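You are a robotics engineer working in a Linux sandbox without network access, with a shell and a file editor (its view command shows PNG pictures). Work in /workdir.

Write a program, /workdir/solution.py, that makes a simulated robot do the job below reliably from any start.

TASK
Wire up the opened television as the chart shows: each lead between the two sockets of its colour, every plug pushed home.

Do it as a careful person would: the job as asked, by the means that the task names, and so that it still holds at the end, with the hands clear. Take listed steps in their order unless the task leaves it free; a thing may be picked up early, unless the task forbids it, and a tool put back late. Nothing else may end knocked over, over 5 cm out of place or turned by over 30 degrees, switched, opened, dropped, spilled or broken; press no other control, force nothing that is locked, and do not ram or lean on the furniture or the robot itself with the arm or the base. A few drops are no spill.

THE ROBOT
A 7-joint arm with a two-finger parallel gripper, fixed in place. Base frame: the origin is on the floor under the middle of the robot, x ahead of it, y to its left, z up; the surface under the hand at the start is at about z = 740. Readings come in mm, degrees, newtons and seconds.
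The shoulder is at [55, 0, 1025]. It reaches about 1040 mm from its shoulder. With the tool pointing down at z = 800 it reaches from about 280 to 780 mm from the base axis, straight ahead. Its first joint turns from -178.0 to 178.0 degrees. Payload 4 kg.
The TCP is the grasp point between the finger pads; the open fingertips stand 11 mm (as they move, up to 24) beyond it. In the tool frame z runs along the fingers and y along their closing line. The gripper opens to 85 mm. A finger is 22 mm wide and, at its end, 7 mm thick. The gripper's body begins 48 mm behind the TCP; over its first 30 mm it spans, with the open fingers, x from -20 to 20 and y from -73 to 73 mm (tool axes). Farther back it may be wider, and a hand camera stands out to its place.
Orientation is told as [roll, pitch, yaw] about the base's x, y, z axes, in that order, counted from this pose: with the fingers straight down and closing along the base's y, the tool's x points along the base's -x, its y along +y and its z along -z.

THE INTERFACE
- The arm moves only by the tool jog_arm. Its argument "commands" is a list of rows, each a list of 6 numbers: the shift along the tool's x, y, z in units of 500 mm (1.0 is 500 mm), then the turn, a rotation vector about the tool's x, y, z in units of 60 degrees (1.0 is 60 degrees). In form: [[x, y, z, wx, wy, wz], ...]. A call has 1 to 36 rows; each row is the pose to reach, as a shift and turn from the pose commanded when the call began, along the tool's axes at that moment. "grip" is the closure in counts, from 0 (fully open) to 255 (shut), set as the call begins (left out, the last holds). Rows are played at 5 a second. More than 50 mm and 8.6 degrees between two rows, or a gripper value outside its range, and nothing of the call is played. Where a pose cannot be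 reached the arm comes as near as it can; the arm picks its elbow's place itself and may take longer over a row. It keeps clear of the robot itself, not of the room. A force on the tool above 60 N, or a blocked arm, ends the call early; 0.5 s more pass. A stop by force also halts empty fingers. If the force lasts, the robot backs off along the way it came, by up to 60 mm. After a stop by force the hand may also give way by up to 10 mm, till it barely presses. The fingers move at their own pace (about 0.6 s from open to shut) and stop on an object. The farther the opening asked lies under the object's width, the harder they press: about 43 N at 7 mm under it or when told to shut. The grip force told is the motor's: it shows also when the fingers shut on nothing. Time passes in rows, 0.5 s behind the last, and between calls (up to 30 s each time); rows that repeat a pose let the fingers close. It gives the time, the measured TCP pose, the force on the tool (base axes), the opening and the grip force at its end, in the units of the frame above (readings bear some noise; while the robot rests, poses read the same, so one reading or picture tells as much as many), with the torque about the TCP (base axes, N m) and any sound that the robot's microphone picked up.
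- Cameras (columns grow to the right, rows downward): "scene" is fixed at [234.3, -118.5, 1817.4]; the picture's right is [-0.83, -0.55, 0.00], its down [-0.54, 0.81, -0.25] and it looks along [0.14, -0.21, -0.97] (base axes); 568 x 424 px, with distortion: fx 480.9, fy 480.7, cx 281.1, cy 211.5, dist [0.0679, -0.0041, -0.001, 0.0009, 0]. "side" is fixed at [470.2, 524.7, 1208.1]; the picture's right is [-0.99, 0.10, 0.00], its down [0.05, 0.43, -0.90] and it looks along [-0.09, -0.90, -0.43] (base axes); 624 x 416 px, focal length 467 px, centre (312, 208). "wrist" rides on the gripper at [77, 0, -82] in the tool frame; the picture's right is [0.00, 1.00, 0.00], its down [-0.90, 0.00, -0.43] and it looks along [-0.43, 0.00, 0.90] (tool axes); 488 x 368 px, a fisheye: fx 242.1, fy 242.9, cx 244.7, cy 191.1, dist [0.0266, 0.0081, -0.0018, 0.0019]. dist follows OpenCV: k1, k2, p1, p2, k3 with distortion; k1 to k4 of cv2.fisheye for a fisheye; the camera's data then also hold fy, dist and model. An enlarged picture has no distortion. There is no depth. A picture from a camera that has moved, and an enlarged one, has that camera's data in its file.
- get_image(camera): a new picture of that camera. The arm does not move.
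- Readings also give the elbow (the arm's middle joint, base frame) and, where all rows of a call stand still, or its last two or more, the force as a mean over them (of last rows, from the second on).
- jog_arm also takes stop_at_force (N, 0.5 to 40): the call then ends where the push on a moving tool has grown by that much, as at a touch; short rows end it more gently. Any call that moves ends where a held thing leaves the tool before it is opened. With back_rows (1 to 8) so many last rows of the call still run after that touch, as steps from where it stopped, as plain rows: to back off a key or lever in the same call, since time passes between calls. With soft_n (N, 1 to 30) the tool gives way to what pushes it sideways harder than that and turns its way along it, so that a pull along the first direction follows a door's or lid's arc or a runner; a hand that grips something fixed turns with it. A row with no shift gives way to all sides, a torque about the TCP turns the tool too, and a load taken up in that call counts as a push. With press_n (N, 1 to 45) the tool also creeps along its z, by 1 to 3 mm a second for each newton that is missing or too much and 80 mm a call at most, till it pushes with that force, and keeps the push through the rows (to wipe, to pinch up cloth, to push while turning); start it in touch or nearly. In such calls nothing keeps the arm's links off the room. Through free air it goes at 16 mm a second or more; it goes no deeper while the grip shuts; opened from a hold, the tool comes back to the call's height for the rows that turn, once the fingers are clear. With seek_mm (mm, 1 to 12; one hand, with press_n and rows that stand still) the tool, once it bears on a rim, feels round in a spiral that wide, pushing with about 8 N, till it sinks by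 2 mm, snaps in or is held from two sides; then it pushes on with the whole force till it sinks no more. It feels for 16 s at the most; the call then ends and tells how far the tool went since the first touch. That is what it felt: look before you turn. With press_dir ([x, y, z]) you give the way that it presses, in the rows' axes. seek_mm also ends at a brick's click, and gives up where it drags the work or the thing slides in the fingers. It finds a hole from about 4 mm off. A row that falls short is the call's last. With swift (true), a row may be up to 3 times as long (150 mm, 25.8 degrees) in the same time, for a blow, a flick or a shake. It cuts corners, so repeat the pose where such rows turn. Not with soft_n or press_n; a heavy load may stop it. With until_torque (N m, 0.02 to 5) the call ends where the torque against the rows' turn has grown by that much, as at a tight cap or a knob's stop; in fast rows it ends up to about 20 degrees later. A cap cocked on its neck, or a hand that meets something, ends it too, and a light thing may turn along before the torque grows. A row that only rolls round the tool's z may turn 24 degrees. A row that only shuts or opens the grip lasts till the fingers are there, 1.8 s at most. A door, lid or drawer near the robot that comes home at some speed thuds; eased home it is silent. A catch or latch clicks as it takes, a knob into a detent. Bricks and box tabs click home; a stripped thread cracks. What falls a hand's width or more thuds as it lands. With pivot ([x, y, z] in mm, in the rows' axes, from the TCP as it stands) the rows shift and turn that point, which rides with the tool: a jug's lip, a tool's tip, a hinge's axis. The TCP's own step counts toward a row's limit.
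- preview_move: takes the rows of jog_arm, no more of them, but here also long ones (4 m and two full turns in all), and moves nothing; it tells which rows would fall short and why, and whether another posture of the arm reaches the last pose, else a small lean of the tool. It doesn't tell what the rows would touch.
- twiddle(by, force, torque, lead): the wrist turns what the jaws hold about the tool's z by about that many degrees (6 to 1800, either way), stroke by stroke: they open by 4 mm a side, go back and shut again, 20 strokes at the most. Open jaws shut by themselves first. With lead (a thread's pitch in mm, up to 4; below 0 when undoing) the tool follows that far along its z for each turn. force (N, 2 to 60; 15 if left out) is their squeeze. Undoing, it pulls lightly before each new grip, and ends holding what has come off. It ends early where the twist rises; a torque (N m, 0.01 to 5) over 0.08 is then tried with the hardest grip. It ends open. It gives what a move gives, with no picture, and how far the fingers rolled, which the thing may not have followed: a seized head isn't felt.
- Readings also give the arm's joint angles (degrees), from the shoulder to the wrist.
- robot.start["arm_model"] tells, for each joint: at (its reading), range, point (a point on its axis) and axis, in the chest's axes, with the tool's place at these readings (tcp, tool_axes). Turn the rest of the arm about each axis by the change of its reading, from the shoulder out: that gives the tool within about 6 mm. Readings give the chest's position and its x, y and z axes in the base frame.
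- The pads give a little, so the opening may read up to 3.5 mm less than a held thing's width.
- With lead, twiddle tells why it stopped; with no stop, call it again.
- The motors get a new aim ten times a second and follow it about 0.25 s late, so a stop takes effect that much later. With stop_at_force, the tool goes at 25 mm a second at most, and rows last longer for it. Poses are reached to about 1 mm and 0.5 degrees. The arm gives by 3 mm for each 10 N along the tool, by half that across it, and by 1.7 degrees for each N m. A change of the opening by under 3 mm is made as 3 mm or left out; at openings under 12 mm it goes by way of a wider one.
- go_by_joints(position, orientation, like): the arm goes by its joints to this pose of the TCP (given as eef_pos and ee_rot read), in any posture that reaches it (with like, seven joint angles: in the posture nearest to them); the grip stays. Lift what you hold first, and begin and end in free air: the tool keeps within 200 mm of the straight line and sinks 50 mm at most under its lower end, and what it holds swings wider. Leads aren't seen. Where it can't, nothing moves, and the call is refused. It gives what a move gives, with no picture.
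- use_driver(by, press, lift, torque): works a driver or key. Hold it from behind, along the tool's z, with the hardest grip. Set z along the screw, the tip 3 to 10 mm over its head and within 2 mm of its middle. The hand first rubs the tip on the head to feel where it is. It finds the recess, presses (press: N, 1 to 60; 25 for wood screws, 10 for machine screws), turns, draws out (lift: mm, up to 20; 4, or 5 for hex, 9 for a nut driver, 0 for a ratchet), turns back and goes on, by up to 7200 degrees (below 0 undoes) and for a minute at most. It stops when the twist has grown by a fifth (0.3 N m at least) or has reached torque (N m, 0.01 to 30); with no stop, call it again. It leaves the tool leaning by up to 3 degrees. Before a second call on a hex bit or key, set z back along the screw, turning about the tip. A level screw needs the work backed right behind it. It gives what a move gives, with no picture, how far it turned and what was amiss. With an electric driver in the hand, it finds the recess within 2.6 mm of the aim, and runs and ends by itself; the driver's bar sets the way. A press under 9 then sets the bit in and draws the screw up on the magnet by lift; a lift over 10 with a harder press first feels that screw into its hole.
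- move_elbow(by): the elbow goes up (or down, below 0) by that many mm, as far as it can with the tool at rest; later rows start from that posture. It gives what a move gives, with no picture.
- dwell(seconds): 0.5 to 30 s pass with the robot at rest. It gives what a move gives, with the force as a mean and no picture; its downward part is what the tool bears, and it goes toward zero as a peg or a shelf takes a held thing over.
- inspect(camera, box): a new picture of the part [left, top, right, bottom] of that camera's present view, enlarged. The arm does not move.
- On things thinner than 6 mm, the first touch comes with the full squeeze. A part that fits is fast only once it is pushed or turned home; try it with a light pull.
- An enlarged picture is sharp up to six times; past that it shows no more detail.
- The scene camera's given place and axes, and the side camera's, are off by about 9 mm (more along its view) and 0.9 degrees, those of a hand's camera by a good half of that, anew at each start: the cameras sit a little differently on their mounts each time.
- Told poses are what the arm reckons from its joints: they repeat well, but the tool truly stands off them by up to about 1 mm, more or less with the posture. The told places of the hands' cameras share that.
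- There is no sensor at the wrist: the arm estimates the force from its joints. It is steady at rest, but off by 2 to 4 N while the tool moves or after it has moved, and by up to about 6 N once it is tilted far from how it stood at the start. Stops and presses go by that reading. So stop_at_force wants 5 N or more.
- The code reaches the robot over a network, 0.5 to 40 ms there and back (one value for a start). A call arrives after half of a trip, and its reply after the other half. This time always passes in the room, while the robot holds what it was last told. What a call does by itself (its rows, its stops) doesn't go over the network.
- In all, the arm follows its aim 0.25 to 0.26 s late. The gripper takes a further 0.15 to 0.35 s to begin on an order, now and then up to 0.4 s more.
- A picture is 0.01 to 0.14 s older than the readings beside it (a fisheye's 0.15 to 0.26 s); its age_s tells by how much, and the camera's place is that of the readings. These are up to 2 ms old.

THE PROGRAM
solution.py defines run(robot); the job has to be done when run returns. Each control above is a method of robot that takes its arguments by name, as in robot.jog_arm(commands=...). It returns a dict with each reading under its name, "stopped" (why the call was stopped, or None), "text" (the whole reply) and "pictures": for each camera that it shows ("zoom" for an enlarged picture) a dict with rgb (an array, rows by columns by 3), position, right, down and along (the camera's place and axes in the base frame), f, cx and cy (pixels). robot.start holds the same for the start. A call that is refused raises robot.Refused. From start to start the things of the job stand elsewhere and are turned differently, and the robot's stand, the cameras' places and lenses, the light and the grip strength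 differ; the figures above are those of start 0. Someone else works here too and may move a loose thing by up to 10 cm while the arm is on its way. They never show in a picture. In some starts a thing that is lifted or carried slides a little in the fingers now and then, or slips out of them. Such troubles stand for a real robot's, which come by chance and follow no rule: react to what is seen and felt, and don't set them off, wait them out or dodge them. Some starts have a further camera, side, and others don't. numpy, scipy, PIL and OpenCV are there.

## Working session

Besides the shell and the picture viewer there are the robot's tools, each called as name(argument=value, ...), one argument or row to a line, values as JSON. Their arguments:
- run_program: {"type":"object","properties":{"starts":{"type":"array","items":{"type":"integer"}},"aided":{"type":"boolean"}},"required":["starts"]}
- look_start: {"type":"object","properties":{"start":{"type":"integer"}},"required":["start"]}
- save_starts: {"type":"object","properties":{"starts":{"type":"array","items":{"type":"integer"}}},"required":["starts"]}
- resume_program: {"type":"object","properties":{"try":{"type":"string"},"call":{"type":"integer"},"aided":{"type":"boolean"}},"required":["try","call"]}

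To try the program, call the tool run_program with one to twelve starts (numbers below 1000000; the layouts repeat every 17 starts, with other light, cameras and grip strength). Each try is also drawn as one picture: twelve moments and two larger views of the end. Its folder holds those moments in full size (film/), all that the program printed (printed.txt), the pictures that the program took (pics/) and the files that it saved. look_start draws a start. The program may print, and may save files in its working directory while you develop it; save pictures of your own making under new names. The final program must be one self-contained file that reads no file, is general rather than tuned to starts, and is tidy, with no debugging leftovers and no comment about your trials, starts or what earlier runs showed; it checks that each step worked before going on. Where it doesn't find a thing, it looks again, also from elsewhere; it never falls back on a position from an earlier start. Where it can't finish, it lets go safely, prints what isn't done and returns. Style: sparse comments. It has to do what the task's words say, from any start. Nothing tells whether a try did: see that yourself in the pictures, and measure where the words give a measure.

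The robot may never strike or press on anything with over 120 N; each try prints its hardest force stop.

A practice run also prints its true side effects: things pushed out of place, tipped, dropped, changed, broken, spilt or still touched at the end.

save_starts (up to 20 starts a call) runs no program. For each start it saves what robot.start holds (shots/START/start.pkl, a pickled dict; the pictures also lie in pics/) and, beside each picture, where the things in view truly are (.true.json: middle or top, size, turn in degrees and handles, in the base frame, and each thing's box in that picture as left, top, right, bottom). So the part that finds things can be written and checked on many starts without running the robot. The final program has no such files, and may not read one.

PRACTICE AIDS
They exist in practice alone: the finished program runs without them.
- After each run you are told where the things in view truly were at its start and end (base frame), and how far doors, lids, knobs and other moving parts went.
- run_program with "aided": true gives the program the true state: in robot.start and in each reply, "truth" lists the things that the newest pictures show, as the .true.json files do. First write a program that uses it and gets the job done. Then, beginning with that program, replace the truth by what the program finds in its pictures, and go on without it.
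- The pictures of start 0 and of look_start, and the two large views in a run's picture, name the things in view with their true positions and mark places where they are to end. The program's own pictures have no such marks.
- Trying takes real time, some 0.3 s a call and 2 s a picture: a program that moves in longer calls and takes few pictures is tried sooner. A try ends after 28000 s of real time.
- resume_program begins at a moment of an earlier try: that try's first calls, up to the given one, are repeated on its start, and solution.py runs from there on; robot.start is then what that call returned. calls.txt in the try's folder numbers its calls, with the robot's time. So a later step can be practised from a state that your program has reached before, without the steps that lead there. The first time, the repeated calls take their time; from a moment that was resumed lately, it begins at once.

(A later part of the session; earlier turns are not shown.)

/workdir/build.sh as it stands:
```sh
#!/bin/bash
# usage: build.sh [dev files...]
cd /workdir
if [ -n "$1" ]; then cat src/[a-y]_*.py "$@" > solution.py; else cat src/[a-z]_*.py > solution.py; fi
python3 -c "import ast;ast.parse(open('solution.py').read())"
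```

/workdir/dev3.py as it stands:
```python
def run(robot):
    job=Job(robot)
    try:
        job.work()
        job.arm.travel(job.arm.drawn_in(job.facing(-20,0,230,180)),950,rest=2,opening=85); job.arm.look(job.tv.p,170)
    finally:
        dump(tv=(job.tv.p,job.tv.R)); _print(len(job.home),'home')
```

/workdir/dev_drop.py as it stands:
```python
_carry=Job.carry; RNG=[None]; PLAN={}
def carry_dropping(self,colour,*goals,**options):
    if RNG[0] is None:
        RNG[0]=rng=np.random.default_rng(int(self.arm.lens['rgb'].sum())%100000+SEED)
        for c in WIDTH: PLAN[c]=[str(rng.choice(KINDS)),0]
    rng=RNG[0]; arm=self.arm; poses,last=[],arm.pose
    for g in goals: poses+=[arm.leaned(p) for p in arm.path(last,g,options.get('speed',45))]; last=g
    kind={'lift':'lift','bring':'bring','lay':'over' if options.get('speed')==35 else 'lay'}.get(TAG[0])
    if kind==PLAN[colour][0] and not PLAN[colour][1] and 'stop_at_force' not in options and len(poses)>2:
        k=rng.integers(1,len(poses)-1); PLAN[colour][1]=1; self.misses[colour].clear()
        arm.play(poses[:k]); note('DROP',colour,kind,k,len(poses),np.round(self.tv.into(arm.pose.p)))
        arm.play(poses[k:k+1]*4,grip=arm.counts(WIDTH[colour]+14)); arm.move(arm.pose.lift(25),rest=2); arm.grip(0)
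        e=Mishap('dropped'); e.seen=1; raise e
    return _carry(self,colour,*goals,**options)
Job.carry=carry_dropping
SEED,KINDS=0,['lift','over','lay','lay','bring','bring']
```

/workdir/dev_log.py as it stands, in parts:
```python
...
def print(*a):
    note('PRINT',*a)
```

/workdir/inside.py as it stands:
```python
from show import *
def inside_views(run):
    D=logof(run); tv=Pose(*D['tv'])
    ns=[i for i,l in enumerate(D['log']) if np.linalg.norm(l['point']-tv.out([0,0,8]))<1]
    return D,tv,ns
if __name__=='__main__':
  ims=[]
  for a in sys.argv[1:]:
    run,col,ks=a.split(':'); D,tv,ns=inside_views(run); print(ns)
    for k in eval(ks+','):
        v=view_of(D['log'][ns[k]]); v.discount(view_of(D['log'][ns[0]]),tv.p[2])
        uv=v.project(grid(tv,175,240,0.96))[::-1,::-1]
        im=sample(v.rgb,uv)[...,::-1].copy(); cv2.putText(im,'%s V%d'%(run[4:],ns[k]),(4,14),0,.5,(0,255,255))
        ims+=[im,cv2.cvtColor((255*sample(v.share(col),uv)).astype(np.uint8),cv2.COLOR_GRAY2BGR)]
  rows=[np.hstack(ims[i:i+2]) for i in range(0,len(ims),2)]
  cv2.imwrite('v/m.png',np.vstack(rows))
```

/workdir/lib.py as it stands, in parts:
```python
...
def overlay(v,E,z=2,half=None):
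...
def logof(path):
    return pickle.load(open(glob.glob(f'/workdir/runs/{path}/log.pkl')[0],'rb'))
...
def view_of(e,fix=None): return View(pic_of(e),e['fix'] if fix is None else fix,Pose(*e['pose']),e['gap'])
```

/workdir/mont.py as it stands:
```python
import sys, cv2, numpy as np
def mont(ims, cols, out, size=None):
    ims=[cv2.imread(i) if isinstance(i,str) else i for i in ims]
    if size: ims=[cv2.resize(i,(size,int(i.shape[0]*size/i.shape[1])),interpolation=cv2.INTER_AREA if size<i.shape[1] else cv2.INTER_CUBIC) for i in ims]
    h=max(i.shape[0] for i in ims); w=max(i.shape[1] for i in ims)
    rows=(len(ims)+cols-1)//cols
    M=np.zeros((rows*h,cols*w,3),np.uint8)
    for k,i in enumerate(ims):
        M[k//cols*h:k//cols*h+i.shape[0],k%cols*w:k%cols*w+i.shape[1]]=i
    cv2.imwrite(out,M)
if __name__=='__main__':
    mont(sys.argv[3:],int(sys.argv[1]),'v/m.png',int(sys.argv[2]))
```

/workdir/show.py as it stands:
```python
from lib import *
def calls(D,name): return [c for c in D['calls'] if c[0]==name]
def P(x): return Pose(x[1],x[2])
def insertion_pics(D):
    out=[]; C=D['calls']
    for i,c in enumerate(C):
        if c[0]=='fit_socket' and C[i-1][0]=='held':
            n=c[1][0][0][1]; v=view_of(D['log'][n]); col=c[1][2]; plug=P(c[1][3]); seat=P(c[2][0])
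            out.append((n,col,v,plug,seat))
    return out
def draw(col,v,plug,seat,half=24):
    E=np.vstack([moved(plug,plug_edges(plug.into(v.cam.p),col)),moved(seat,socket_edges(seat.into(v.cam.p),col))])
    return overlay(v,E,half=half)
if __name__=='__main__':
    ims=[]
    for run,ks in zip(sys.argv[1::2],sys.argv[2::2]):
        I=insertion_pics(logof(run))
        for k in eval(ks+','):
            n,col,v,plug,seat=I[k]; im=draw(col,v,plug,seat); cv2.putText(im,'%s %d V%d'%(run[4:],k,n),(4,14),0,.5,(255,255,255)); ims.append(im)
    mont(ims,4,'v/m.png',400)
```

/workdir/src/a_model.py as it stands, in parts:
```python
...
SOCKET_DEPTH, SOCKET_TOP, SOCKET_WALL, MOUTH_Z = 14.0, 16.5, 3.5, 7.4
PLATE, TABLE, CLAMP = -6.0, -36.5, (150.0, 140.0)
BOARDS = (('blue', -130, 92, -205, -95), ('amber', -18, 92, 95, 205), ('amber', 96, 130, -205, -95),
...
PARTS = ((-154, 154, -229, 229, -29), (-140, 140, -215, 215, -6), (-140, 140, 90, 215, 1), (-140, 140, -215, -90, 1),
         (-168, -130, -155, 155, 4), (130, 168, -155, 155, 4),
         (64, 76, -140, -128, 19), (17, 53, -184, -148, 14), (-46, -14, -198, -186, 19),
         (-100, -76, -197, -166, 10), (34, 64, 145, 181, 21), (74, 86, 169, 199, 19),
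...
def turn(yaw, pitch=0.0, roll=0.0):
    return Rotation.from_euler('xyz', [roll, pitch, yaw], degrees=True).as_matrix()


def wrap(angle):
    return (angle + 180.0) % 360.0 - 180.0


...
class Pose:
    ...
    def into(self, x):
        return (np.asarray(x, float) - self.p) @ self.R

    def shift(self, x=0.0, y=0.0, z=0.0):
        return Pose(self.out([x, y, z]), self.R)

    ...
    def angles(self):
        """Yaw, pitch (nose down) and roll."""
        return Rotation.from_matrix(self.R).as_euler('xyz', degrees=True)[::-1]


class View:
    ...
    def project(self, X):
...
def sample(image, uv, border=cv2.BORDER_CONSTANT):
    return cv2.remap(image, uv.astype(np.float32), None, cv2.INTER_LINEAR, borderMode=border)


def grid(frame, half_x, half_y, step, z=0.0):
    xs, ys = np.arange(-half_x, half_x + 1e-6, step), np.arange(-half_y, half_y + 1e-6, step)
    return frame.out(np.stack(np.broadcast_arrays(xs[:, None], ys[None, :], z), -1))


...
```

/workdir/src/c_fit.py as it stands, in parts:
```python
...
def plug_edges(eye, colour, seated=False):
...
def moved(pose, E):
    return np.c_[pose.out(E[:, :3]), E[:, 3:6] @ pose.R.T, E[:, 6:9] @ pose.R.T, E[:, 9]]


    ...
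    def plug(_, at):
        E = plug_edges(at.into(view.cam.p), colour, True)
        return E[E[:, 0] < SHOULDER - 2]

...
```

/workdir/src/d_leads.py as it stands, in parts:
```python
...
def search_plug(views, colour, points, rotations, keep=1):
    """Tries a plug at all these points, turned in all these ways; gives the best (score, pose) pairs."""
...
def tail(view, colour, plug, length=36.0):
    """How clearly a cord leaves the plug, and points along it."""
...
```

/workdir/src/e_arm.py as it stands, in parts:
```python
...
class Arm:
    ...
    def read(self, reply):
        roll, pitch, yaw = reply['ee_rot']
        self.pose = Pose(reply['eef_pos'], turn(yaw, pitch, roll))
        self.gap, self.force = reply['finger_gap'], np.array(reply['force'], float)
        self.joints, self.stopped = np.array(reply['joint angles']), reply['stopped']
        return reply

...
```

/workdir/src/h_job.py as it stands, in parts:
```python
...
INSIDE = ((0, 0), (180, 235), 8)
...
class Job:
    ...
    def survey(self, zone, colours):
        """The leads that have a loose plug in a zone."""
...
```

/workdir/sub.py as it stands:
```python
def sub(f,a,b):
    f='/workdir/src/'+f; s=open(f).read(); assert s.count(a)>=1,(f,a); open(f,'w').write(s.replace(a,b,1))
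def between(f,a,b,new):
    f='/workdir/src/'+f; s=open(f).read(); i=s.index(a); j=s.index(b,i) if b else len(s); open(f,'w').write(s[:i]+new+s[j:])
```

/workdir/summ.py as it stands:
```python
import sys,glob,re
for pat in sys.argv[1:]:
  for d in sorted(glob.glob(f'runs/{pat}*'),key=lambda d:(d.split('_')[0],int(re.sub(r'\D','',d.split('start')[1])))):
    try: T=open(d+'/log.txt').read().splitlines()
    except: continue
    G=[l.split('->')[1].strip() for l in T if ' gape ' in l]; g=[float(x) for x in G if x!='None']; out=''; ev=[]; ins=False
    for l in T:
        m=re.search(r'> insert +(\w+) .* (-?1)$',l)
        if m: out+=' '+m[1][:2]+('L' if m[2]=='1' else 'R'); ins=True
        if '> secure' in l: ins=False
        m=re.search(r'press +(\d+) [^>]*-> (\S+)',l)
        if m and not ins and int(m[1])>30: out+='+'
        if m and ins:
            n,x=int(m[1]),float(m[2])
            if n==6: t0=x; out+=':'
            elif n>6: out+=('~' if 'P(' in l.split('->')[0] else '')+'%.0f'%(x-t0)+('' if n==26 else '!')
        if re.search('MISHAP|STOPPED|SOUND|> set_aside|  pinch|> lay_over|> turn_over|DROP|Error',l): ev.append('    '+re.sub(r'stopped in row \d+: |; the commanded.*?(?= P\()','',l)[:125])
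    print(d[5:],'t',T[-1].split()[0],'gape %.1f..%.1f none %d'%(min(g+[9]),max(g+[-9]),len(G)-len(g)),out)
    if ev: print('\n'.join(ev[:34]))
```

View /workdir/v/m.png

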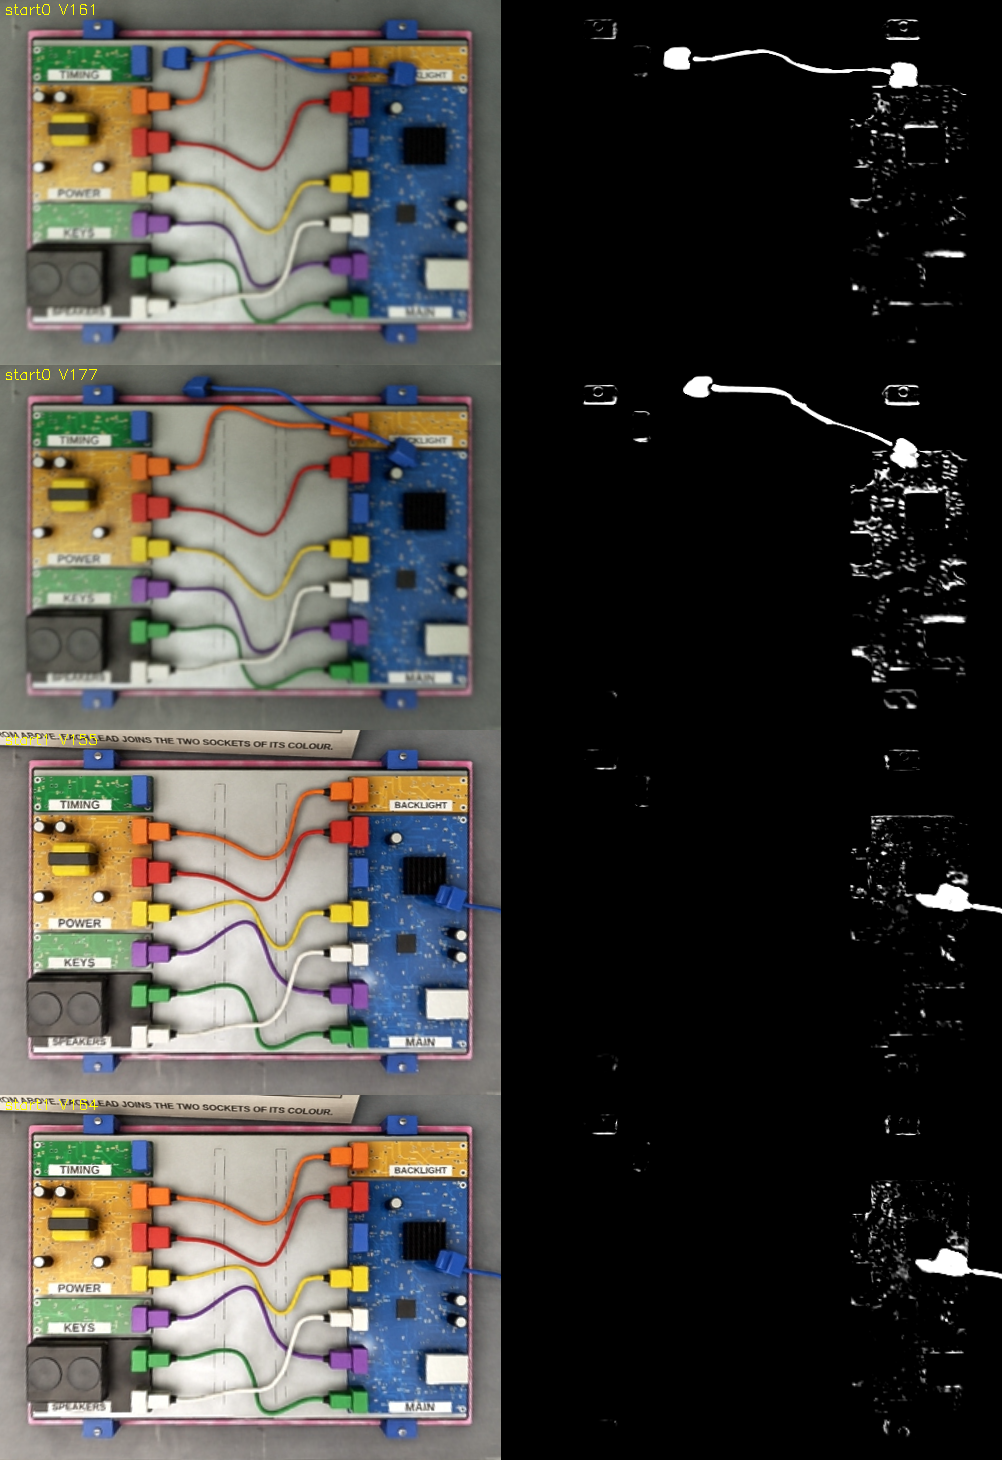

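```bash
cd /workdir && awk '$1>=774 && $1<=915' runs/023_start0/log.txt | grep -E "> take" | cut -c1-170; grep find_tel runs/023_start0/log.txt; cat > measpics.py <<'E'
from show import *
ims=[]
for a in sys.argv[1:]:
  run,col,ns=a.split(':'); D=logof(run)
  R=[c for c in D['calls'] if c[0]=='measure' and c[1][1]==col]
  for n in eval(ns+','):
    pt=D['log'][n]['point']; hit=[c for c in R if np.linalg.norm(c[1][2][1]-pt)<0.01]
    for k in range(3):
        v=view_of(D['log'][n+k])
        if hit: plug=P(hit[0][2]); im=overlay(v,moved(plug,plug_edges(plug.into(v.cam.p),col)),half=40)
        else: im=cv2.resize(v.rgb[...,::-1],(360,360),interpolation=cv2.INTER_AREA)
        cv2.putText(im,'%s V%d'%(run[4:],n+k),(4,14),0,.5,(0,255,255)); ims.append(im)
mont(ims,6 if len(ims)>9 else 3,'v/m.png',260 if len(ims)>9 else 380)
E
python3 measpics.py 023_start0:blue:157,162,166
```

```text
  791 #549 > take  blue P(480.60 -384.48 778.72|45.0 12.7 -0.8) G(17.3 P(476.61 -382.89 805.30|45.0 12.7 -8.8) o32)
  839 #575 > take  blue P(487.37 -386.16 779.10|41.5 20.4 -0.5) G(19.5 P(484.92 -383.09 806.90|41.5 20.4 -8.5) o32)
  859 #588 > take  blue P(497.54 -400.87 777.07|38.5 15.3 -3.2) G(23.9 P(490.10 -395.42 804.17|38.5 15.3 -19.2) o28)
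  906 #621 > take  blue P(314.29 -518.20 788.97|-162.5 12.3 -31.1) G(18.0 P(319.85 -528.50 813.67|-159.1 14.1 -26.2) o32)
   29 #21    find_television -> P(353.34 -353.53 777.22|-44.9 0.0 -0.0) 
```

View /workdir/v/m.png

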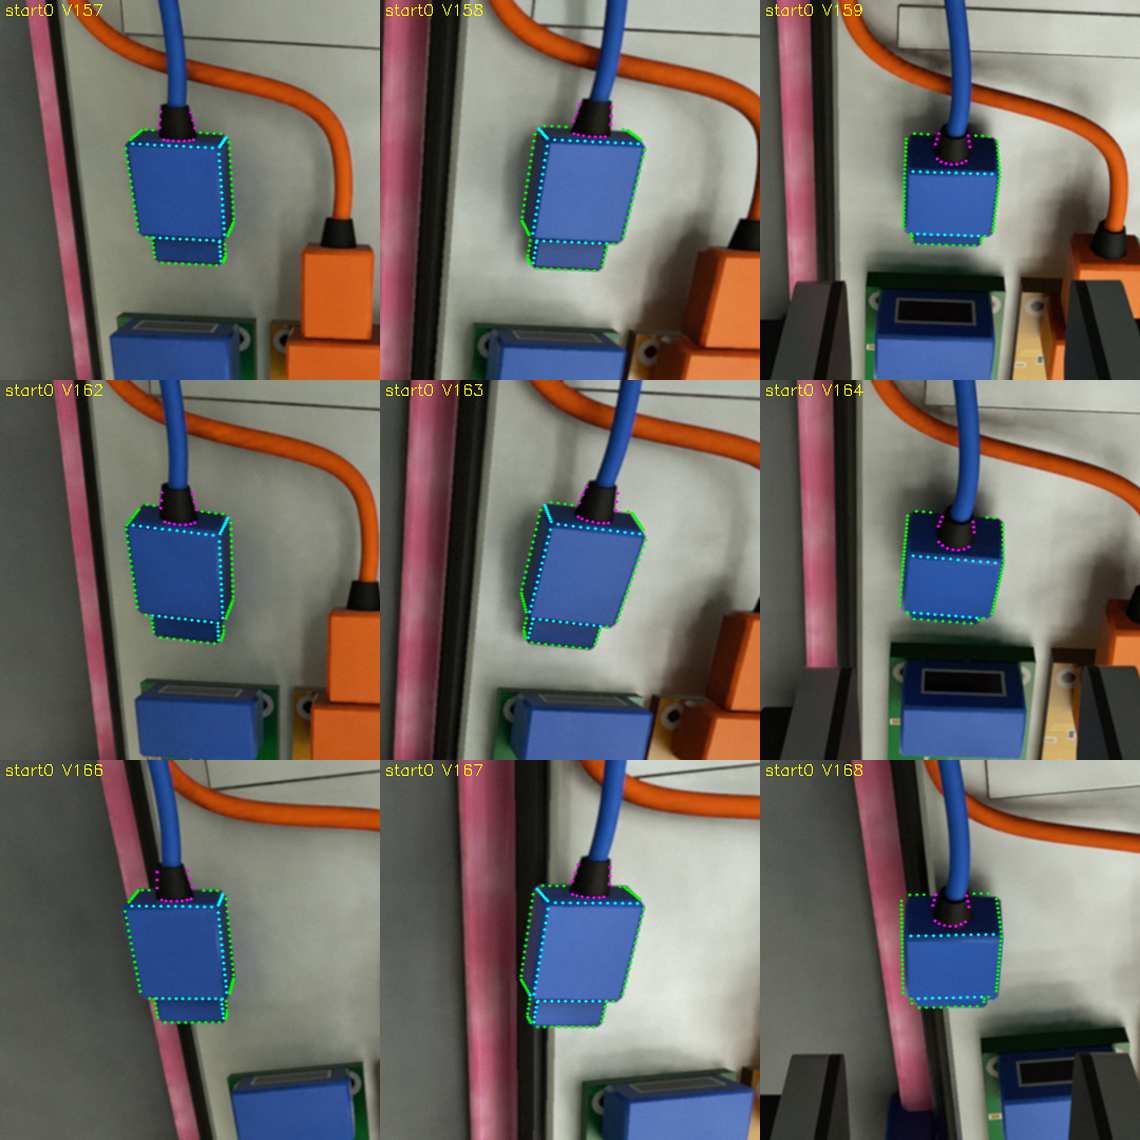

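```bash
cd /workdir && cat > t20.py <<'E'
from show import *
D=logof('023_start0'); tv=Pose(*D['tv'])
vs=[view_of(D['log'][n]) for n in (166,167)]
print([tv.into(v.cam.p) for v in vs])
ims=[]
for z in (0,-6,-12,-20,-29):
    row=[]
    for v in vs:
        uv=v.project(grid(tv.shift(140,70),25,6,0.1,z)); row.append(np.transpose(sample(v.rgb,uv),(1,0,2))[:60,:,::-1])
    im=np.vstack(row+[np.zeros((8,row[0].shape[1],3),np.uint8)]).copy(); cv2.putText(im,'z %d'%z,(4,14),0,.5,(0,0,255))
    for x in range(120,165,5): cv2.line(im,((x-115)*10,120),((x-115)*10,128),(255,255,255))
    ims.append(im)
left=np.vstack(ims)
ims=[]
for n in (1,2):
    v=view_of(D['log'][n],D['log'][20]['fix']); 
for n in (9,):
    v=view_of(D['log'][n]); im=sample(v.rgb,v.project(grid(tv,180,240,0.5625,-3)))[::-1,::-1,::-1].copy()[:640]
    for y in (-160,-130,130,160): cv2.line(im,(int((240-y)/.5625),0),(int((240-y)/.5625),640),(0,255,255))
    for x in (-165,-140,140,165): cv2.line(im,(0,int((180-x)/.5625)),(860,int((180-x)/.5625)),(0,255,255))
cv2.imwrite('v/m.png',np.hstack([left,im]))
E
python3 t20.py
```

```text
[array([ 96.28,  65.77, 161.88]), array([176.44,  58.77, 163.65])]
```

View /workdir/v/m.png

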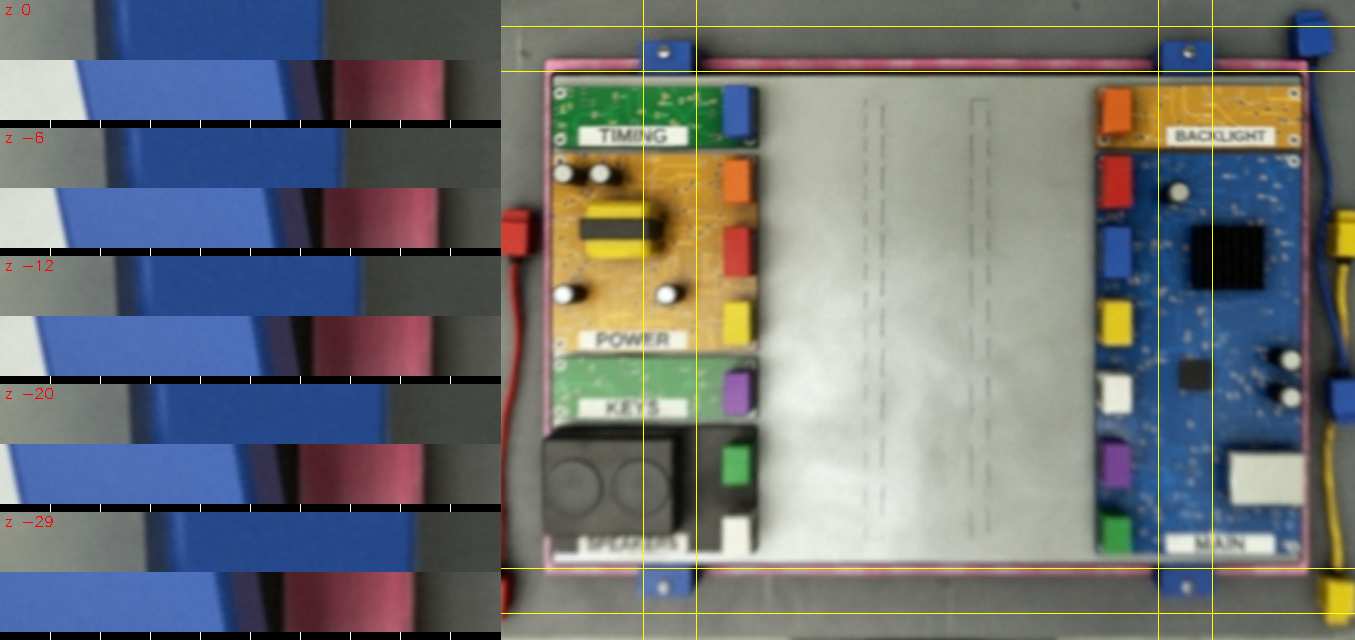

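```bash
cd /workdir && python3 - <<'E'
from sub import *
sub('a_model.py','''         (-168, -130, -155, 155, 4), (130, 168, -155, 155, 4),
''','''         (-164, -138, -164, -128, 2), (-164, -138, 128, 164, 2), (138, 164, -164, -128, 2), (138, 164, 128, 164, 2),
''')
sub('a_model.py','PLATE, TABLE, CLAMP = -6.0, -36.5, (150.0, 140.0)','TABLE = -36.5')
E
grep -n "PLATE\|CLAMP" src/*; awk '($1>=66 && $1<=95)||($1>=223&&$1<=255)' runs/023_start0/log.txt | grep -E "survey ->|measure|MISHAP" | cut -c1-170; python3 measpics.py 023_start0:purple:17 023_start0:green:48;  ./build.sh dev_log.py dev_drop.py dev3.py
```

```text
   77 #51    survey -> [L(purple cov0.0 cl0.67 [[225.0, -430.0]])] 
   77 #51 > measure  purple P(225.46 -429.78 785.22|48.0 0.0 0.0) 20
   84 #57 MISHAP measure the purple plug is not where it was seen gap 27.6
   91 #62    survey -> [L(purple cov0.0 cl0.91 [[225.0, -431.0]])] 
   91 #62 > measure  purple P(225.46 -430.78 785.22|-136.0 0.0 0.0) 20
  233 #159    survey -> [L(orange cov0.0 cl1.78 [[541.0, -353.0], [368.0, -497.0]]), L(green cov0.0 cl0.61 [[458.0, -216.0]])] 
  233 #159 > measure  green P(457.56 -216.02 785.22|48.0 0.0 0.0) 20
  240 #165 MISHAP measure the green plug is not where it was seen gap 24.4
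  247 #169    survey -> [L(orange cov0.0 cl1.77 [[541.0, -353.0], [370.0, -496.0]]), L(green cov0.0 cl0.49 [[458.0, -216.0]])] 
  247 #169 > measure  orange P(369.80 -496.34 785.22|-144.0 0.0 0.0) 20
  254 #175    measure -> P(368.78 -493.80 797.54|-139.8 4.4 2.1) 
```

View /workdir/v/m.png

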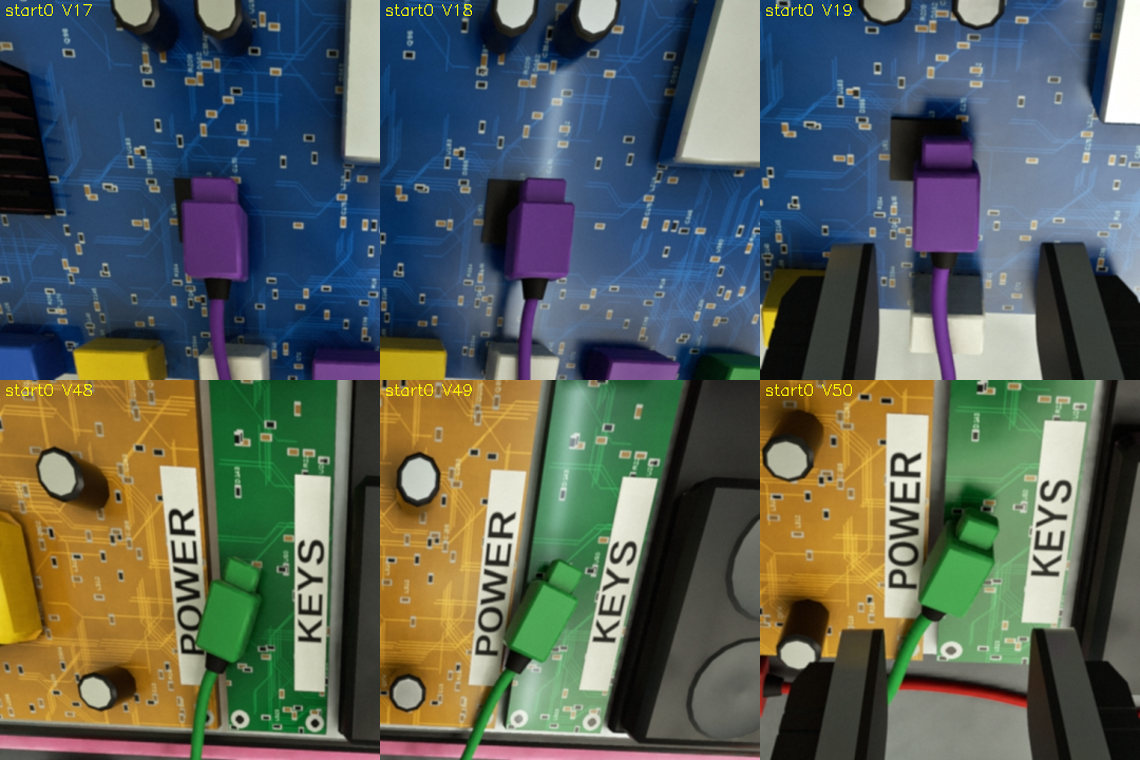

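```bash
cd /workdir && python3 - <<'E'
from sub import *
between('d_leads.py','        score, pose = search_plug([view], colour, points, [turn(yaw)','    return sorted(found','''        fits = [search_plug([view], colour, points, [turn(first + yaw) for yaw in range(0, 60, 7)])[0]
                for first in range(0, 360, 60)]
        fits = [(score + 0.5 * tail(view, colour, pose)[0], pose) for score, pose in fits if score > 0.35]
        score, pose = max(fits, key=lambda fit: fit[0], default=(0, None))
        if score > 0.55 and all(np.linalg.norm(pose.p - other.p) > 12 for _, other in found):
            found.append((score, pose))
''')
E
cat > t21.py <<'E'
from inside import *
for run in sys.argv[1:]:
    D,tv,ns=inside_views(run); bare=view_of(D['log'][ns[0]]); homes=[]; home=set(); 
    for c in D['calls']:
        pass
    job=Job.__new__(Job); job.tv=tv; job.bare=bare; job.misses=collections.defaultdict(list)
    T=open(f'runs/{run}/log.txt').read().splitlines(); k=0; import re
    for l in T:
        m=re.search(r'gape +(-?1) (\w+) -> (\S+)',l)
        if m: (home.add if m[3]!='None' and float(m[3])<1.2 else home.discard)((int(m[1]),m[2]))
        m=re.search(r'> survey +\[\[0, 0\].*\[(.*)\]$',l)
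        if m:
            k+=1; job.home=home; job.overview=lambda z:view_of(D['log'][ns[k]]); t=time.time()
            L=job.survey(INSIDE,m[1].split(', '))
            if L: print(run,l.split()[0],'V%d'%ns[k],'%.1fs'%(time.time()-t),[(x.colour,round(float(x.clarity),2),[(*np.round(tv.into(p.p)[:2]).astype(int).tolist(),int(wrap(p.angles()[0]-tv.angles()[0]))) for p in x.plugs]) for x in L])
E
python3 t21.py 023_start0 023_start1
```

```text
023_start0 72 V16 0.4s [('purple', 0.95, [(-36, -145, -86)])]
023_start0 87 V20 0.4s [('purple', 1.0, [(-36, -145, -86)])]
023_start0 230 V47 0.7s [('orange', 1.8, [(133, 133, 86), (113, -89, -93)]), ('green', 0.71, [(-25, 173, -100)])]
023_start0 244 V51 0.6s [('orange', 1.78, [(133, 133, 86), (114, -90, -93)]), ('green', 0.95, [(-25, 170, -114)])]
023_start0 313 V66 0.3s [('green', 0.89, [(-26, 171, -114)])]
023_start0 558 V114 0.4s [('white', 1.03, [(-120, -134, -93)])]
023_start0 670 V135 0.7s [('yellow', 1.17, [(-5, -140, -93)])]
023_start0 781 V156 0.3s [('blue', 1.71, [(110, 67, 93), (118, -152, -93)])]
023_start0 800 V160 0.3s [('blue', 1.72, [(125, 66, 86), (113, -152, -100)])]
023_start0 829 V161 0.3s [('blue', 1.81, [(115, 72, 93), (101, -145, -100)])]
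023_start0 848 V165 0.3s [('blue', 1.78, [(134, 67, 86), (94, -144, -114)])]
023_start0 868 V169 0.4s [('blue', 1.73, [(88, -144, -121), (154, 54, 79)])]
023_start0 882 V173 0.5s [('blue', 1.75, [(88, -146, -121), (154, 54, 79)])]
023_start0 896 V177 0.5s [('blue', 1.76, [(87, -145, -121), (154, 54, 79)])]
023_start1 206 V46 0.3s [('purple', 1.4, [(-66, -124, -106)])]
023_start1 221 V50 0.3s [('purple', 1.42, [(-66, -123, -106)])]
023_start1 663 V140 0.6s [('white', 1.08, [(-116, -141, -85)]), ('blue', 1.13, [(14, -188, 73)])]
023_start1 738 V155 0.4s [('blue', 1.14, [(13, -188, 73)])]
023_start1 752 V159 0.3s [('blue', 1.11, [(14, -187, 73)])]
023_start1 766 V163 0.3s [('blue', 1.14, [(13, -188, 73)])]
023_start1 781 V164 0.4s [('blue', 1.12, [(14, -187, 73)])]
```

```bash
cd /workdir && ./build.sh dev_log.py dev_drop.py dev3.py
```

```text
(no output)
```

run_program(
  starts=[2,4,6,7],
)

```text
start 2: the program ran to its end; ended at 2066 s after 1403 calls; force stops 0; side effects: none; picture: runs/024_start2/film.png
truly, at the start (base frame, mm): red lead middle [500.0, -65.0, 743.0]; red plug middle [452.0, 34.0, 746.0], turned 31.0 degrees; red plug middle [531.0, -171.0, 747.0], turned -168.0 degrees; green lead middle [488.0, -61.0, 745.0]; green plug middle [388.0, -14.0, 746.0], turned 64.0 degrees; green plug middle [588.0, -110.0, 747.0], turned -116.0 degrees; orange lead middle [549.0, -158.0, 746.0]; orange plug middle [465.0, -87.0, 747.0], turned 52.0 degrees; orange plug middle [625.0, -238.0, 746.0], turned -139.0 degrees; purple lead middle [679.0, -54.0, 743.0]; purple plug middle [617.0, 37.0, 746.0], turned 34.0 degrees; purple plug middle [741.0, -146.0, 746.0], turned -146.0 degrees; yellow lead middle [81.0, -528.0, 743.0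]; yellow plug middle [57.0, -420.0, 746.0], turned 12.0 degrees; yellow plug middle [103.0, -636.0, 746.0], turned -168.0 degrees; blue lead middle [192.0, -550.0, 743.0]
truly, at the end (base frame, mm): red lead middle [377.0, -365.0, 779.0]; red plug middle [310.0, -434.0, 785.0], turned 134.0 degrees; red plug middle [408.0, -282.0, 784.0], turned -45.0 degrees; green lead middle [254.0, -255.0, 777.0]; green plug middle [327.0, -202.0, 784.0], turned -44.0 degrees; green plug middle [175.0, -300.0, 785.0], turned 136.0 degrees; orange lead middle [367.0, -378.0, 777.0]; orange plug middle [336.0, -461.0, 784.0], turned 136.0 degrees; orange plug middle [435.0, -309.0, 784.0], turned -45.0 degrees; purple lead middle [288.0, -290.0, 777.0]; purple plug middle [354.0, -229.0, 785.0], turned -43.0 degrees; purple plug middle [202.0, -327.0, 784.0], turned 135.0 degrees; yellow lead middle [297.0, -343.0, 790.0]; yellow plug middle [223.0, -423.0, 786.0], turned 62.0 degrees; yellow plug middle [372.0, -263.0, 779.0], turned 44.0 degrees; blue lead middle [373.0, -375.0, 779.0]
12 home

start 4: the program ran to its end; ended at 877 s after 631 calls; force stops 0; side effects: none; picture: runs/024_start4/film.png
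truly, at the start (base frame, mm): red lead middle [498.0, -195.0, 743.0]; red plug middle [426.0, -111.0, 746.0], turned 40.0 degrees; red plug middle [569.0, -279.0, 746.0], turned -140.0 degrees; green lead middle [580.0, -171.0, 744.0]; green plug middle [488.0, -110.0, 747.0], turned 59.0 degrees; green plug middle [671.0, -234.0, 746.0], turned -125.0 degrees; orange lead middle [526.0, -37.0, 743.0]; orange plug middle [464.0, 55.0, 746.0], turned 34.0 degrees; orange plug middle [588.0, -128.0, 746.0], turned -146.0 degrees; purple lead middle [503.0, -106.0, 743.0]; purple plug middle [442.0, -14.0, 746.0], turned 33.0 degrees; purple plug middle [561.0, -200.0, 746.0], turned -148.0 degrees; yellow lead middle [104.0, -579.0, 743.0]; yellow plug middle [48.0, -483.0, 746.0], turned 30.0 degrees; yellow plug middle [159.0, -675.0, 746.0], turned -150.0 degrees; blue lead middle [179.0, -605.0, 743.0]
truly, at the end (base frame, mm): red lead middle [342.0, -399.0, 778.0]; red plug middle [274.0, -470.0, 784.0], turned 135.0 degrees; red plug middle [372.0, -318.0, 785.0], turned -45.0 degrees; green lead middle [221.0, -292.0, 777.0]; green plug middle [292.0, -237.0, 785.0], turned -44.0 degrees; green plug middle [140.0, -335.0, 784.0], turned 135.0 degrees; orange lead middle [368.0, -424.0, 779.0]; orange plug middle [301.0, -497.0, 785.0], turned 135.0 degrees; orange plug middle [399.0, -345.0, 785.0], turned -44.0 degrees; purple lead middle [234.0, -310.0, 778.0]; purple plug middle [167.0, -362.0, 785.0], turned 136.0 degrees; purple plug middle [319.0, -264.0, 785.0], turned -44.0 degrees; yellow lead middle [300.0, -366.0, 778.0]; yellow plug middle [346.0, -291.0, 785.0], turned -44.0 degrees; yellow plug middle [221.0, -416.0, 785.0], turned 135.0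 degrees; blue lead middle [338.0, -410.0, 780.0]
14 home

start 6: the program ran to its end; ended at 854 s after 607 calls; force stops 0; side effects: none; picture: runs/024_start6/film.png
truly, at the start (base frame, mm): red lead middle [490.0, 303.0, 743.0]; red plug middle [399.0, 366.0, 747.0], turned 57.0 degrees; red plug middle [581.0, 242.0, 746.0], turned -121.0 degrees; green lead middle [483.0, 314.0, 745.0]; green plug middle [375.0, 288.0, 747.0], turned 103.0 degrees; green plug middle [590.0, 340.0, 747.0], turned -77.0 degrees; orange lead middle [415.0, 376.0, 743.0]; orange plug middle [304.0, 377.0, 746.0], turned 89.0 degrees; orange plug middle [525.0, 373.0, 746.0], turned -91.0 degrees; purple lead middle [399.0, 436.0, 743.0]; purple plug middle [291.0, 462.0, 746.0], turned 76.0 degrees; purple plug middle [506.0, 410.0, 746.0], turned -104.0 degrees; yellow lead middle [447.0, -259.0, 743.0]; yellow plug middle [339.0, -282.0, 746.0], turned 102.0 degrees; yellow plug middle [555.0, -238.0, 746.0], turned -79.0 degrees; blue lead middle [419.0, -354.0, 743.0]
truly, at the end (base frame, mm): red lead middle [439.0, -7.0, 778.0]; red plug middle [476.0, -88.0, 785.0], turned 180.0 degrees; red plug middle [438.0, 88.0, 784.0], turned 0.0 degrees; green lead middle [311.0, -1.0, 777.0]; green plug middle [324.0, 88.0, 785.0], turned 1.0 degrees; green plug middle [286.0, -88.0, 785.0], turned -180.0 degrees; orange lead middle [513.0, 9.0, 778.0]; orange plug middle [476.0, 88.0, 785.0], turned 1.0 degrees; orange plug middle [514.0, -88.0, 785.0], turned 179.0 degrees; purple lead middle [359.0, -1.0, 780.0]; purple plug middle [362.0, 88.0, 785.0], turned 0.0 degrees; purple plug middle [324.0, -88.0, 785.0], turned 179.0 degrees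; yellow lead middle [392.0, -5.0, 778.0]; yellow plug middle [400.0, 88.0, 784.0], turned 0.0 degrees; yellow plug middle [400.0, -88.0, 785.0], turned 180.0 degrees; blue lead middle [478.0, -1.0, 777.0]
14 home

start 7: the program ran to its end; ended at 858 s after 629 calls; force stops 0; side effects: none; picture: runs/024_start7/film.png
truly, at the start (base frame, mm): red lead middle [484.0, 280.0, 745.0]; red plug middle [375.0, 299.0, 747.0], turned 80.0 degrees; red plug middle [593.0, 263.0, 746.0], turned -97.0 degrees; green lead middle [462.0, 310.0, 743.0]; green plug middle [369.0, 250.0, 746.0], turned 122.0 degrees; green plug middle [556.0, 369.0, 746.0], turned -58.0 degrees; orange lead middle [465.0, 417.0, 743.0]; orange plug middle [355.0, 423.0, 746.0], turned 86.0 degrees; orange plug middle [575.0, 409.0, 746.0], turned -94.0 degrees; purple lead middle [471.0, 482.0, 743.0]; purple plug middle [361.0, 470.0, 746.0], turned 96.0 degrees; purple plug middle [581.0, 493.0, 746.0], turned -84.0 degrees; yellow lead middle [441.0, -320.0, 743.0]; yellow plug middle [335.0, -287.0, 746.0], turned 73.0 degrees; yellow plug middle [546.0, -354.0, 746.0], turned -107.0 degrees; blue lead middle [493.0, -288.0, 743.0]
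truly, at the end (base frame, mm): red lead middle [438.0, -7.0, 778.0]; red plug middle [476.0, -88.0, 785.0], turned -179.0 degrees; red plug middle [438.0, 88.0, 784.0], turned 0.0 degrees; green lead middle [312.0, -1.0, 777.0]; green plug middle [324.0, 88.0, 784.0], turned 1.0 degrees; green plug middle [286.0, -88.0, 784.0], turned -180.0 degrees; orange lead middle [477.0, -8.0, 778.0]; orange plug middle [514.0, -88.0, 785.0], turned -179.0 degrees; orange plug middle [476.0, 88.0, 785.0], turned -1.0 degrees; purple lead middle [359.0, -2.0, 778.0]; purple plug middle [362.0, 88.0, 785.0], turned 1.0 degrees; purple plug middle [324.0, -88.0, 785.0], turned 180.0 degrees; yellow lead middle [393.0, -5.0, 778.0]; yellow plug middle [400.0, 88.0, 785.0], turned 1.0 degrees; yellow plug middle [400.0, -88.0, 785.0], turned -180.0 degrees; blue lead middle [477.0, 0.0, 778.0]
14 home
```

```bash
cd /workdir && python3 summ.py 024
```

```text
024_start2 t 2062 gape -0.7..0.4 none 0  orR:7 orL:4~7 puL:7 puR:6 grL:7 grR:5 reR:6 reL:2~7 whL:7 whR:6 yeL:0~-0:0~0~-0!:0~0~0!:0~0~-0!:0~-0~-0!:0~0~0!:0~0~0!~0! yeL:0~0:0~0~-0!:0~0~-0!:0~0~-0!:0~0~-0!:0~0~0!:0~0~0!~-0! yeL:0~0:0~0~0!:0~0~0!:0~0~-0!:0~0~-0!:0~0~0!:0~0~-0!~-0! yeL:1~0:0~0~-0!:0~0~-0!:0~0~-0!:0~0~-0!:0~0~-0!:0~0~0!~0! yeL:0~0:0~0~0!:0~0~0!:0~0~-0!:0~0~-0!:0~0~0!:0~0~-0!~-0! yeL:1~1:0~0~-0!:0~0~0!:1~0~-0!:0~0~0!:0~0~-0!:0~0~0!~0! yeL:0~0:0~0~0!:0~0~0!:1~0~0!:0~0~-0!:0~0~0!:0~0~0!~0! blL:7 blR:6
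       63 #42 DROP orange over 1 16 [ 23. 254. 245.]
      204 #144 DROP purple bring 2 6 [-52. -99.  57.]
      215 #155 MISHAP measure the purple plug is not where it was seen gap 28.1
      226 #163 MISHAP take there is no room for the fingers beside the purple plug gap 27.2
      240 #171    pinch -> P(51.78 0.00 -22.00|0.0 0.0 0.0) F[-0.2 -0.5  0.7] gap 2.4 P(227.80 -333.50 794.50|-144.5 -0.1 0.0) j3
      240 #171 > lay_over  purple P(51.78 0.00 -22.00|0.0 0.0 0.0) -1
      304 #217 DROP green lay 14 18 [-75.  54. 103.]
      442 #317 DROP red bring 1 7 [ 74. 111.  53.]
      541 #390 DROP white bring 3 9 [-103.  -93.   55.]
      552 #401 MISHAP measure the white plug is not where it was seen gap 24.8
      564 #410 MISHAP take there is no room for the fingers beside the white plug gap 24.8
      582 #419    pinch -> P(64.08 0.00 -22.00|0.0 0.0 0.0) F[-0.9 -0.9  1.5] gap 1.2 P(188.40 -281.80 817.00|-100.8 0.1 -0.1) j3
      582 #419 > lay_over  white P(64.08 0.00 -22.00|0.0 0.0 0.0) -1
      640 #463 DROP yellow over 2 10 [  21. -271.  245.]
      656 #476 MISHAP take there is no room for the fingers beside the yellow plug gap 27.6
      671 #484 MISHAP pinch the fingers did not close on the yellow cord gap 0.0
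      686 #492    pinch -> P(51.68 0.00 -22.00|0.0 0.0 0.0) F[-0.7 -1.4  0.6] gap 2.8 P(185.00 -481.40 801.70|84.7 0.0 0.0) j3 -2
      714 #507 MISHAP take there is no room for the fingers beside the yellow plug gap 27.6
      730 #515    pinch -> P(31.74 0.00 -22.00|0.0 0.0 0.0) F[-0.8  0.6  0.7] gap 2.0 P(352.60 -298.00 794.60|42.6 0.0 -0.2) j3 2
      875 #608 MISHAP insert the yellow plug does not go in gap 13.2
      895 #622 MISHAP take the fingers did not close on the yellow plug gap 12.8
      909 #632 MISHAP measure the blue plug is not where it was seen gap 32.0
     1044 #721 MISHAP insert the yellow plug does not go in gap 12.8
     1176 #810 MISHAP insert the yellow plug does not go in gap 13.2
     1196 #824 MISHAP take the fingers did not close on the yellow plug gap 12.8
     1215 #837 MISHAP take the fingers did not close on the yellow plug gap 12.8
     1231 #845    pinch -> P(31.10 0.00 -22.00|0.0 0.0 0.0) F[-1.7 -2.3 -0.6] gap 2.0 P(348.60 -289.90 794.90|49.7 0.1 -0.3) j3 1
     1381 #939 MISHAP insert the yellow plug does not go in gap 12.8
     1517 #1028 MISHAP insert the yellow plug does not go in gap 13.2
     1538 #1042 MISHAP take the fingers did not close on the yellow plug gap 12.8
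     1553 #1053 MISHAP measure the blue plug is not where it was seen gap 31.6
     1691 #1143 MISHAP insert the yellow plug does not go in gap 13.2
     1828 #1233 MISHAP insert the yellow plug does not go in gap 12.8
     1848 #1247 MISHAP take the fingers did not close on the yellow plug gap 12.8
024_start4 t 873 gape -0.6..0.3 none 0  reR:2~8 reL:6 orR:6 orL:7 grL:6 grR:1~2:7 puL:6 puR:6 yeL:6 yeR:7 blL:6 blR:8 whL:6 whR:7
       64 #42 DROP red over 10 16 [ 13. 107. 245.]
      170 #118 DROP orange over 11 18 [ 15. 130. 246.]
      289 #197 DROP green lay 16 18 [-75.  61.  76.]
      411 #283 DROP purple lay 7 17 [-38.  -2. 177.]
      428 #296 MISHAP take there is no room for the fingers beside the purple plug gap 28.1
      443 #304    pinch -> P(42.84 0.00 -22.00|0.0 0.0 0.0) F[-0.6 -0.5 -0.4] gap 1.3 P(189.20 -375.40 802.80|-139.4 -0.1 0.1) j3
      565 #384 DROP yellow over 8 11 [  12. -106.  246.]
      701 #483 DROP blue bring 6 9 [ 69. -81.  53.]
      712 #494 MISHAP measure the blue plug is not where it was seen gap 32.0
      806 #564 DROP white bring 6 9 [-71. -80.  54.]
      817 #575 MISHAP measure the white plug is not where it was seen gap 24.8
024_start6 t 850 gape -0.6..2.1 none 0  orR:2~7 orL:6 grL:7 grR:6 reR:6 reL:6 puL:6 puR:6 blL:6 blR:6 whL:6 whR:6 yeL:1~6 yeR:7+
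       49 #32 MISHAP measure the yellow plug is not where it was seen gap 27.1
       83 #52 DROP orange over 15 17 [ 56.  66. 246.]
      189 #127 DROP purple lift 10 17 [-33. 442. 141.]
      226 #150 DROP green lay 7 18 [-76. -13. 188.]
      334 #226 DROP red lay 15 17 [ 75. -61.  77.]
      522 #358 DROP blue lay 12 18 [114.  40. 132.]
      628 #433 DROP white lift 3 17 [-109. -314.   52.]
      736 #510 DROP yellow over 12 15 [  9. -89. 247.]
024_start7 t 854 gape -0.8..0.3 none 0  puL:6 puR:6 reR:6 reL:1~6 grL:6 grR:6 orR:6 orL:6 yeL:7 yeR:6 whL:6 whR:6 blL:7 blR:6
       60 #40 DROP orange lift 10 19 [ 33. 417. 141.]
       93 #62 DROP purple over 10 23 [ 92. 187. 246.]
      232 #162 DROP red bring 5 7 [54. 80. 54.]
      243 #173 MISHAP measure the red plug is not where it was seen gap 32.0
      336 #241 DROP green bring 1 8 [ -75. -114.   52.]
      478 #346 DROP yellow lay 3 18 [  0. -65. 213.]
      580 #421 DROP white over 10 14 [ -58. -124.  246.]
      596 #434 MISHAP take there is no room for the fingers beside the white plug gap 24.8
      611 #442    pinch -> P(55.69 0.00 -22.00|0.0 0.0 0.0) F[-0.5  0.3  0.5] gap 3.3 P(315.40 -114.70 817.50|107.1 0.1 0.4) j3 -
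      645 #463 STOPPED the held thing left the tool P(280.20 -128.40 879.20|-95.4 14.4 0.1) gap 0.0 F [ 0.2 -0.1  0.6]
      645 #463 MISHAP lift the white lead was lost or caught on the way gap 0.0
      787 #562 DROP blue bring 6 10 [ 77. -83.  54.]
      798 #573 MISHAP measure the blue plug is not where it was seen gap 32.0
```

```bash
cd /workdir && awk '$1>=640 && $1<=1240' runs/024_start2/log.txt | grep -E "measure ->|survey ->" | cut -c1-150 | head -24; grep -m3 -n "held  yellow" runs/024_start2/log.txt | cut -c1-150; python3 - <<'E'
from lib import *
D=logof('024_start2'); print([(i,l['tag'][:4]) for i,l in enumerate(D['log']) if 116<i<146])
E
```

```text
  649 #470    survey -> [L(yellow cov0.0 cl1.45 [[197.0, -432.0]])] 
  656 #476    measure -> P(196.50 -432.34 781.78|72.6 -0.4 1.6) 
  662 #480    survey -> [L(yellow cov0.0 cl1.25 [[197.0, -431.0]])] 
  677 #488    survey -> [L(yellow cov0.0 cl1.15 [[198.0, -431.0]])] 
  707 #501    survey -> [L(blue cov0.0 cl0.67 [[214.0, -435.0]]), L(yellow cov0.0 cl1.77 [[373.0, -274.0], [212.0, -421.0]])] 
  714 #507    measure -> P(374.60 -273.13 776.66|49.2 0.2 89.8) 
  721 #511    survey -> [L(blue cov0.0 cl0.62 [[215.0, -432.0]]), L(yellow cov0.0 cl1.58 [[212.0, -421.0], [374.0, -274.0]])] 
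  750 #524    survey -> [L(blue cov0.0 cl0.55 [[219.0, -426.0]]), L(yellow cov0.0 cl1.75 [[369.0, -264.0], [213.0, -418.0]])] 
  757 #530    measure -> P(368.97 -263.60 778.48|53.6 10.0 89.5) 
  882 #613    survey -> [L(blue cov0.0 cl0.65 [[217.0, -418.0]]), L(yellow cov0.0 cl1.79 [[207.0, -409.0], [372.0, -268.0]])] 
  890 #619    measure -> P(370.22 -264.73 777.26|48.3 1.7 89.5) 
  903 #626    survey -> [L(blue cov0.0 cl0.65 [[216.0, -428.0]]), L(yellow cov0.0 cl1.61 [[206.0, -408.0], [371.0, -267.0]])] 
  915 #636    survey -> [L(blue cov0.0 cl0.53 [[216.0, -429.0]]), L(yellow cov0.0 cl1.58 [[207.0, -409.0], [370.0, -266.0]])] 
  922 #642    measure -> P(206.09 -410.73 784.23|-138.1 -3.8 91.7) 
 1051 #726    survey -> [L(yellow cov0.0 cl1.73 [[371.0, -268.0], [219.0, -425.0]])] 
 1059 #732    measure -> P(370.16 -265.91 778.05|44.9 3.9 89.7) 
 1184 #815    survey -> [L(yellow cov0.0 cl1.69 [[372.0, -268.0], [219.0, -425.0]])] 
 1191 #821    measure -> P(370.98 -265.49 777.20|44.6 4.5 87.8) 
 1203 #828    survey -> [L(yellow cov0.0 cl1.58 [[220.0, -426.0], [371.0, -268.0]])] 
 1210 #834    measure -> P(221.10 -425.42 784.91|-124.7 14.2 88.8) 
 1222 #841    survey -> [L(yellow cov0.0 cl1.45 [[371.0, -268.0], [220.0, -425.0]])] 
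338:  635 #460    held  yellow P(7.81 -0.00 -19.55|0.0 -0.4 0.0) -> P(7.85 0.03 -19.51|0.0 -0.4 -0.0) 
396:  762 #534    held  yellow P(10.07 -0.00 -20.30|0.0 -0.0 0.0) -> P(9.63 0.03 -20.69|0.0 3.0 0.0) 
401:  775 #540    held  yellow P(9.63 0.03 -20.69|0.0 3.0 0.0) V151 -> P(9.51 0.10 -20.79|0.0 2.9 0.0) 
[(117, 'surv'), (118, 'meas'), (119, 'meas'), (120, 'meas'), (121, 'surv'), (122, 'meas'), (123, 'meas'), (124, 'meas'), (125, 'take'), (126, 'inse'), (127, 'inse'), (128, 'secu'), (129, 'surv'), (130, 'surv'), (131, 'meas'), (132, 'meas'), (133, 'meas'), (134, 'take'), (135, 'surv'), (136, 'meas'), (137, 'meas'), (138, 'meas'), (139, 'surv'), (140, 'surv'), (141, 'surv'), (142, 'meas'), (143, 'meas'), (144, 'meas'), (145, 'surv')]
```

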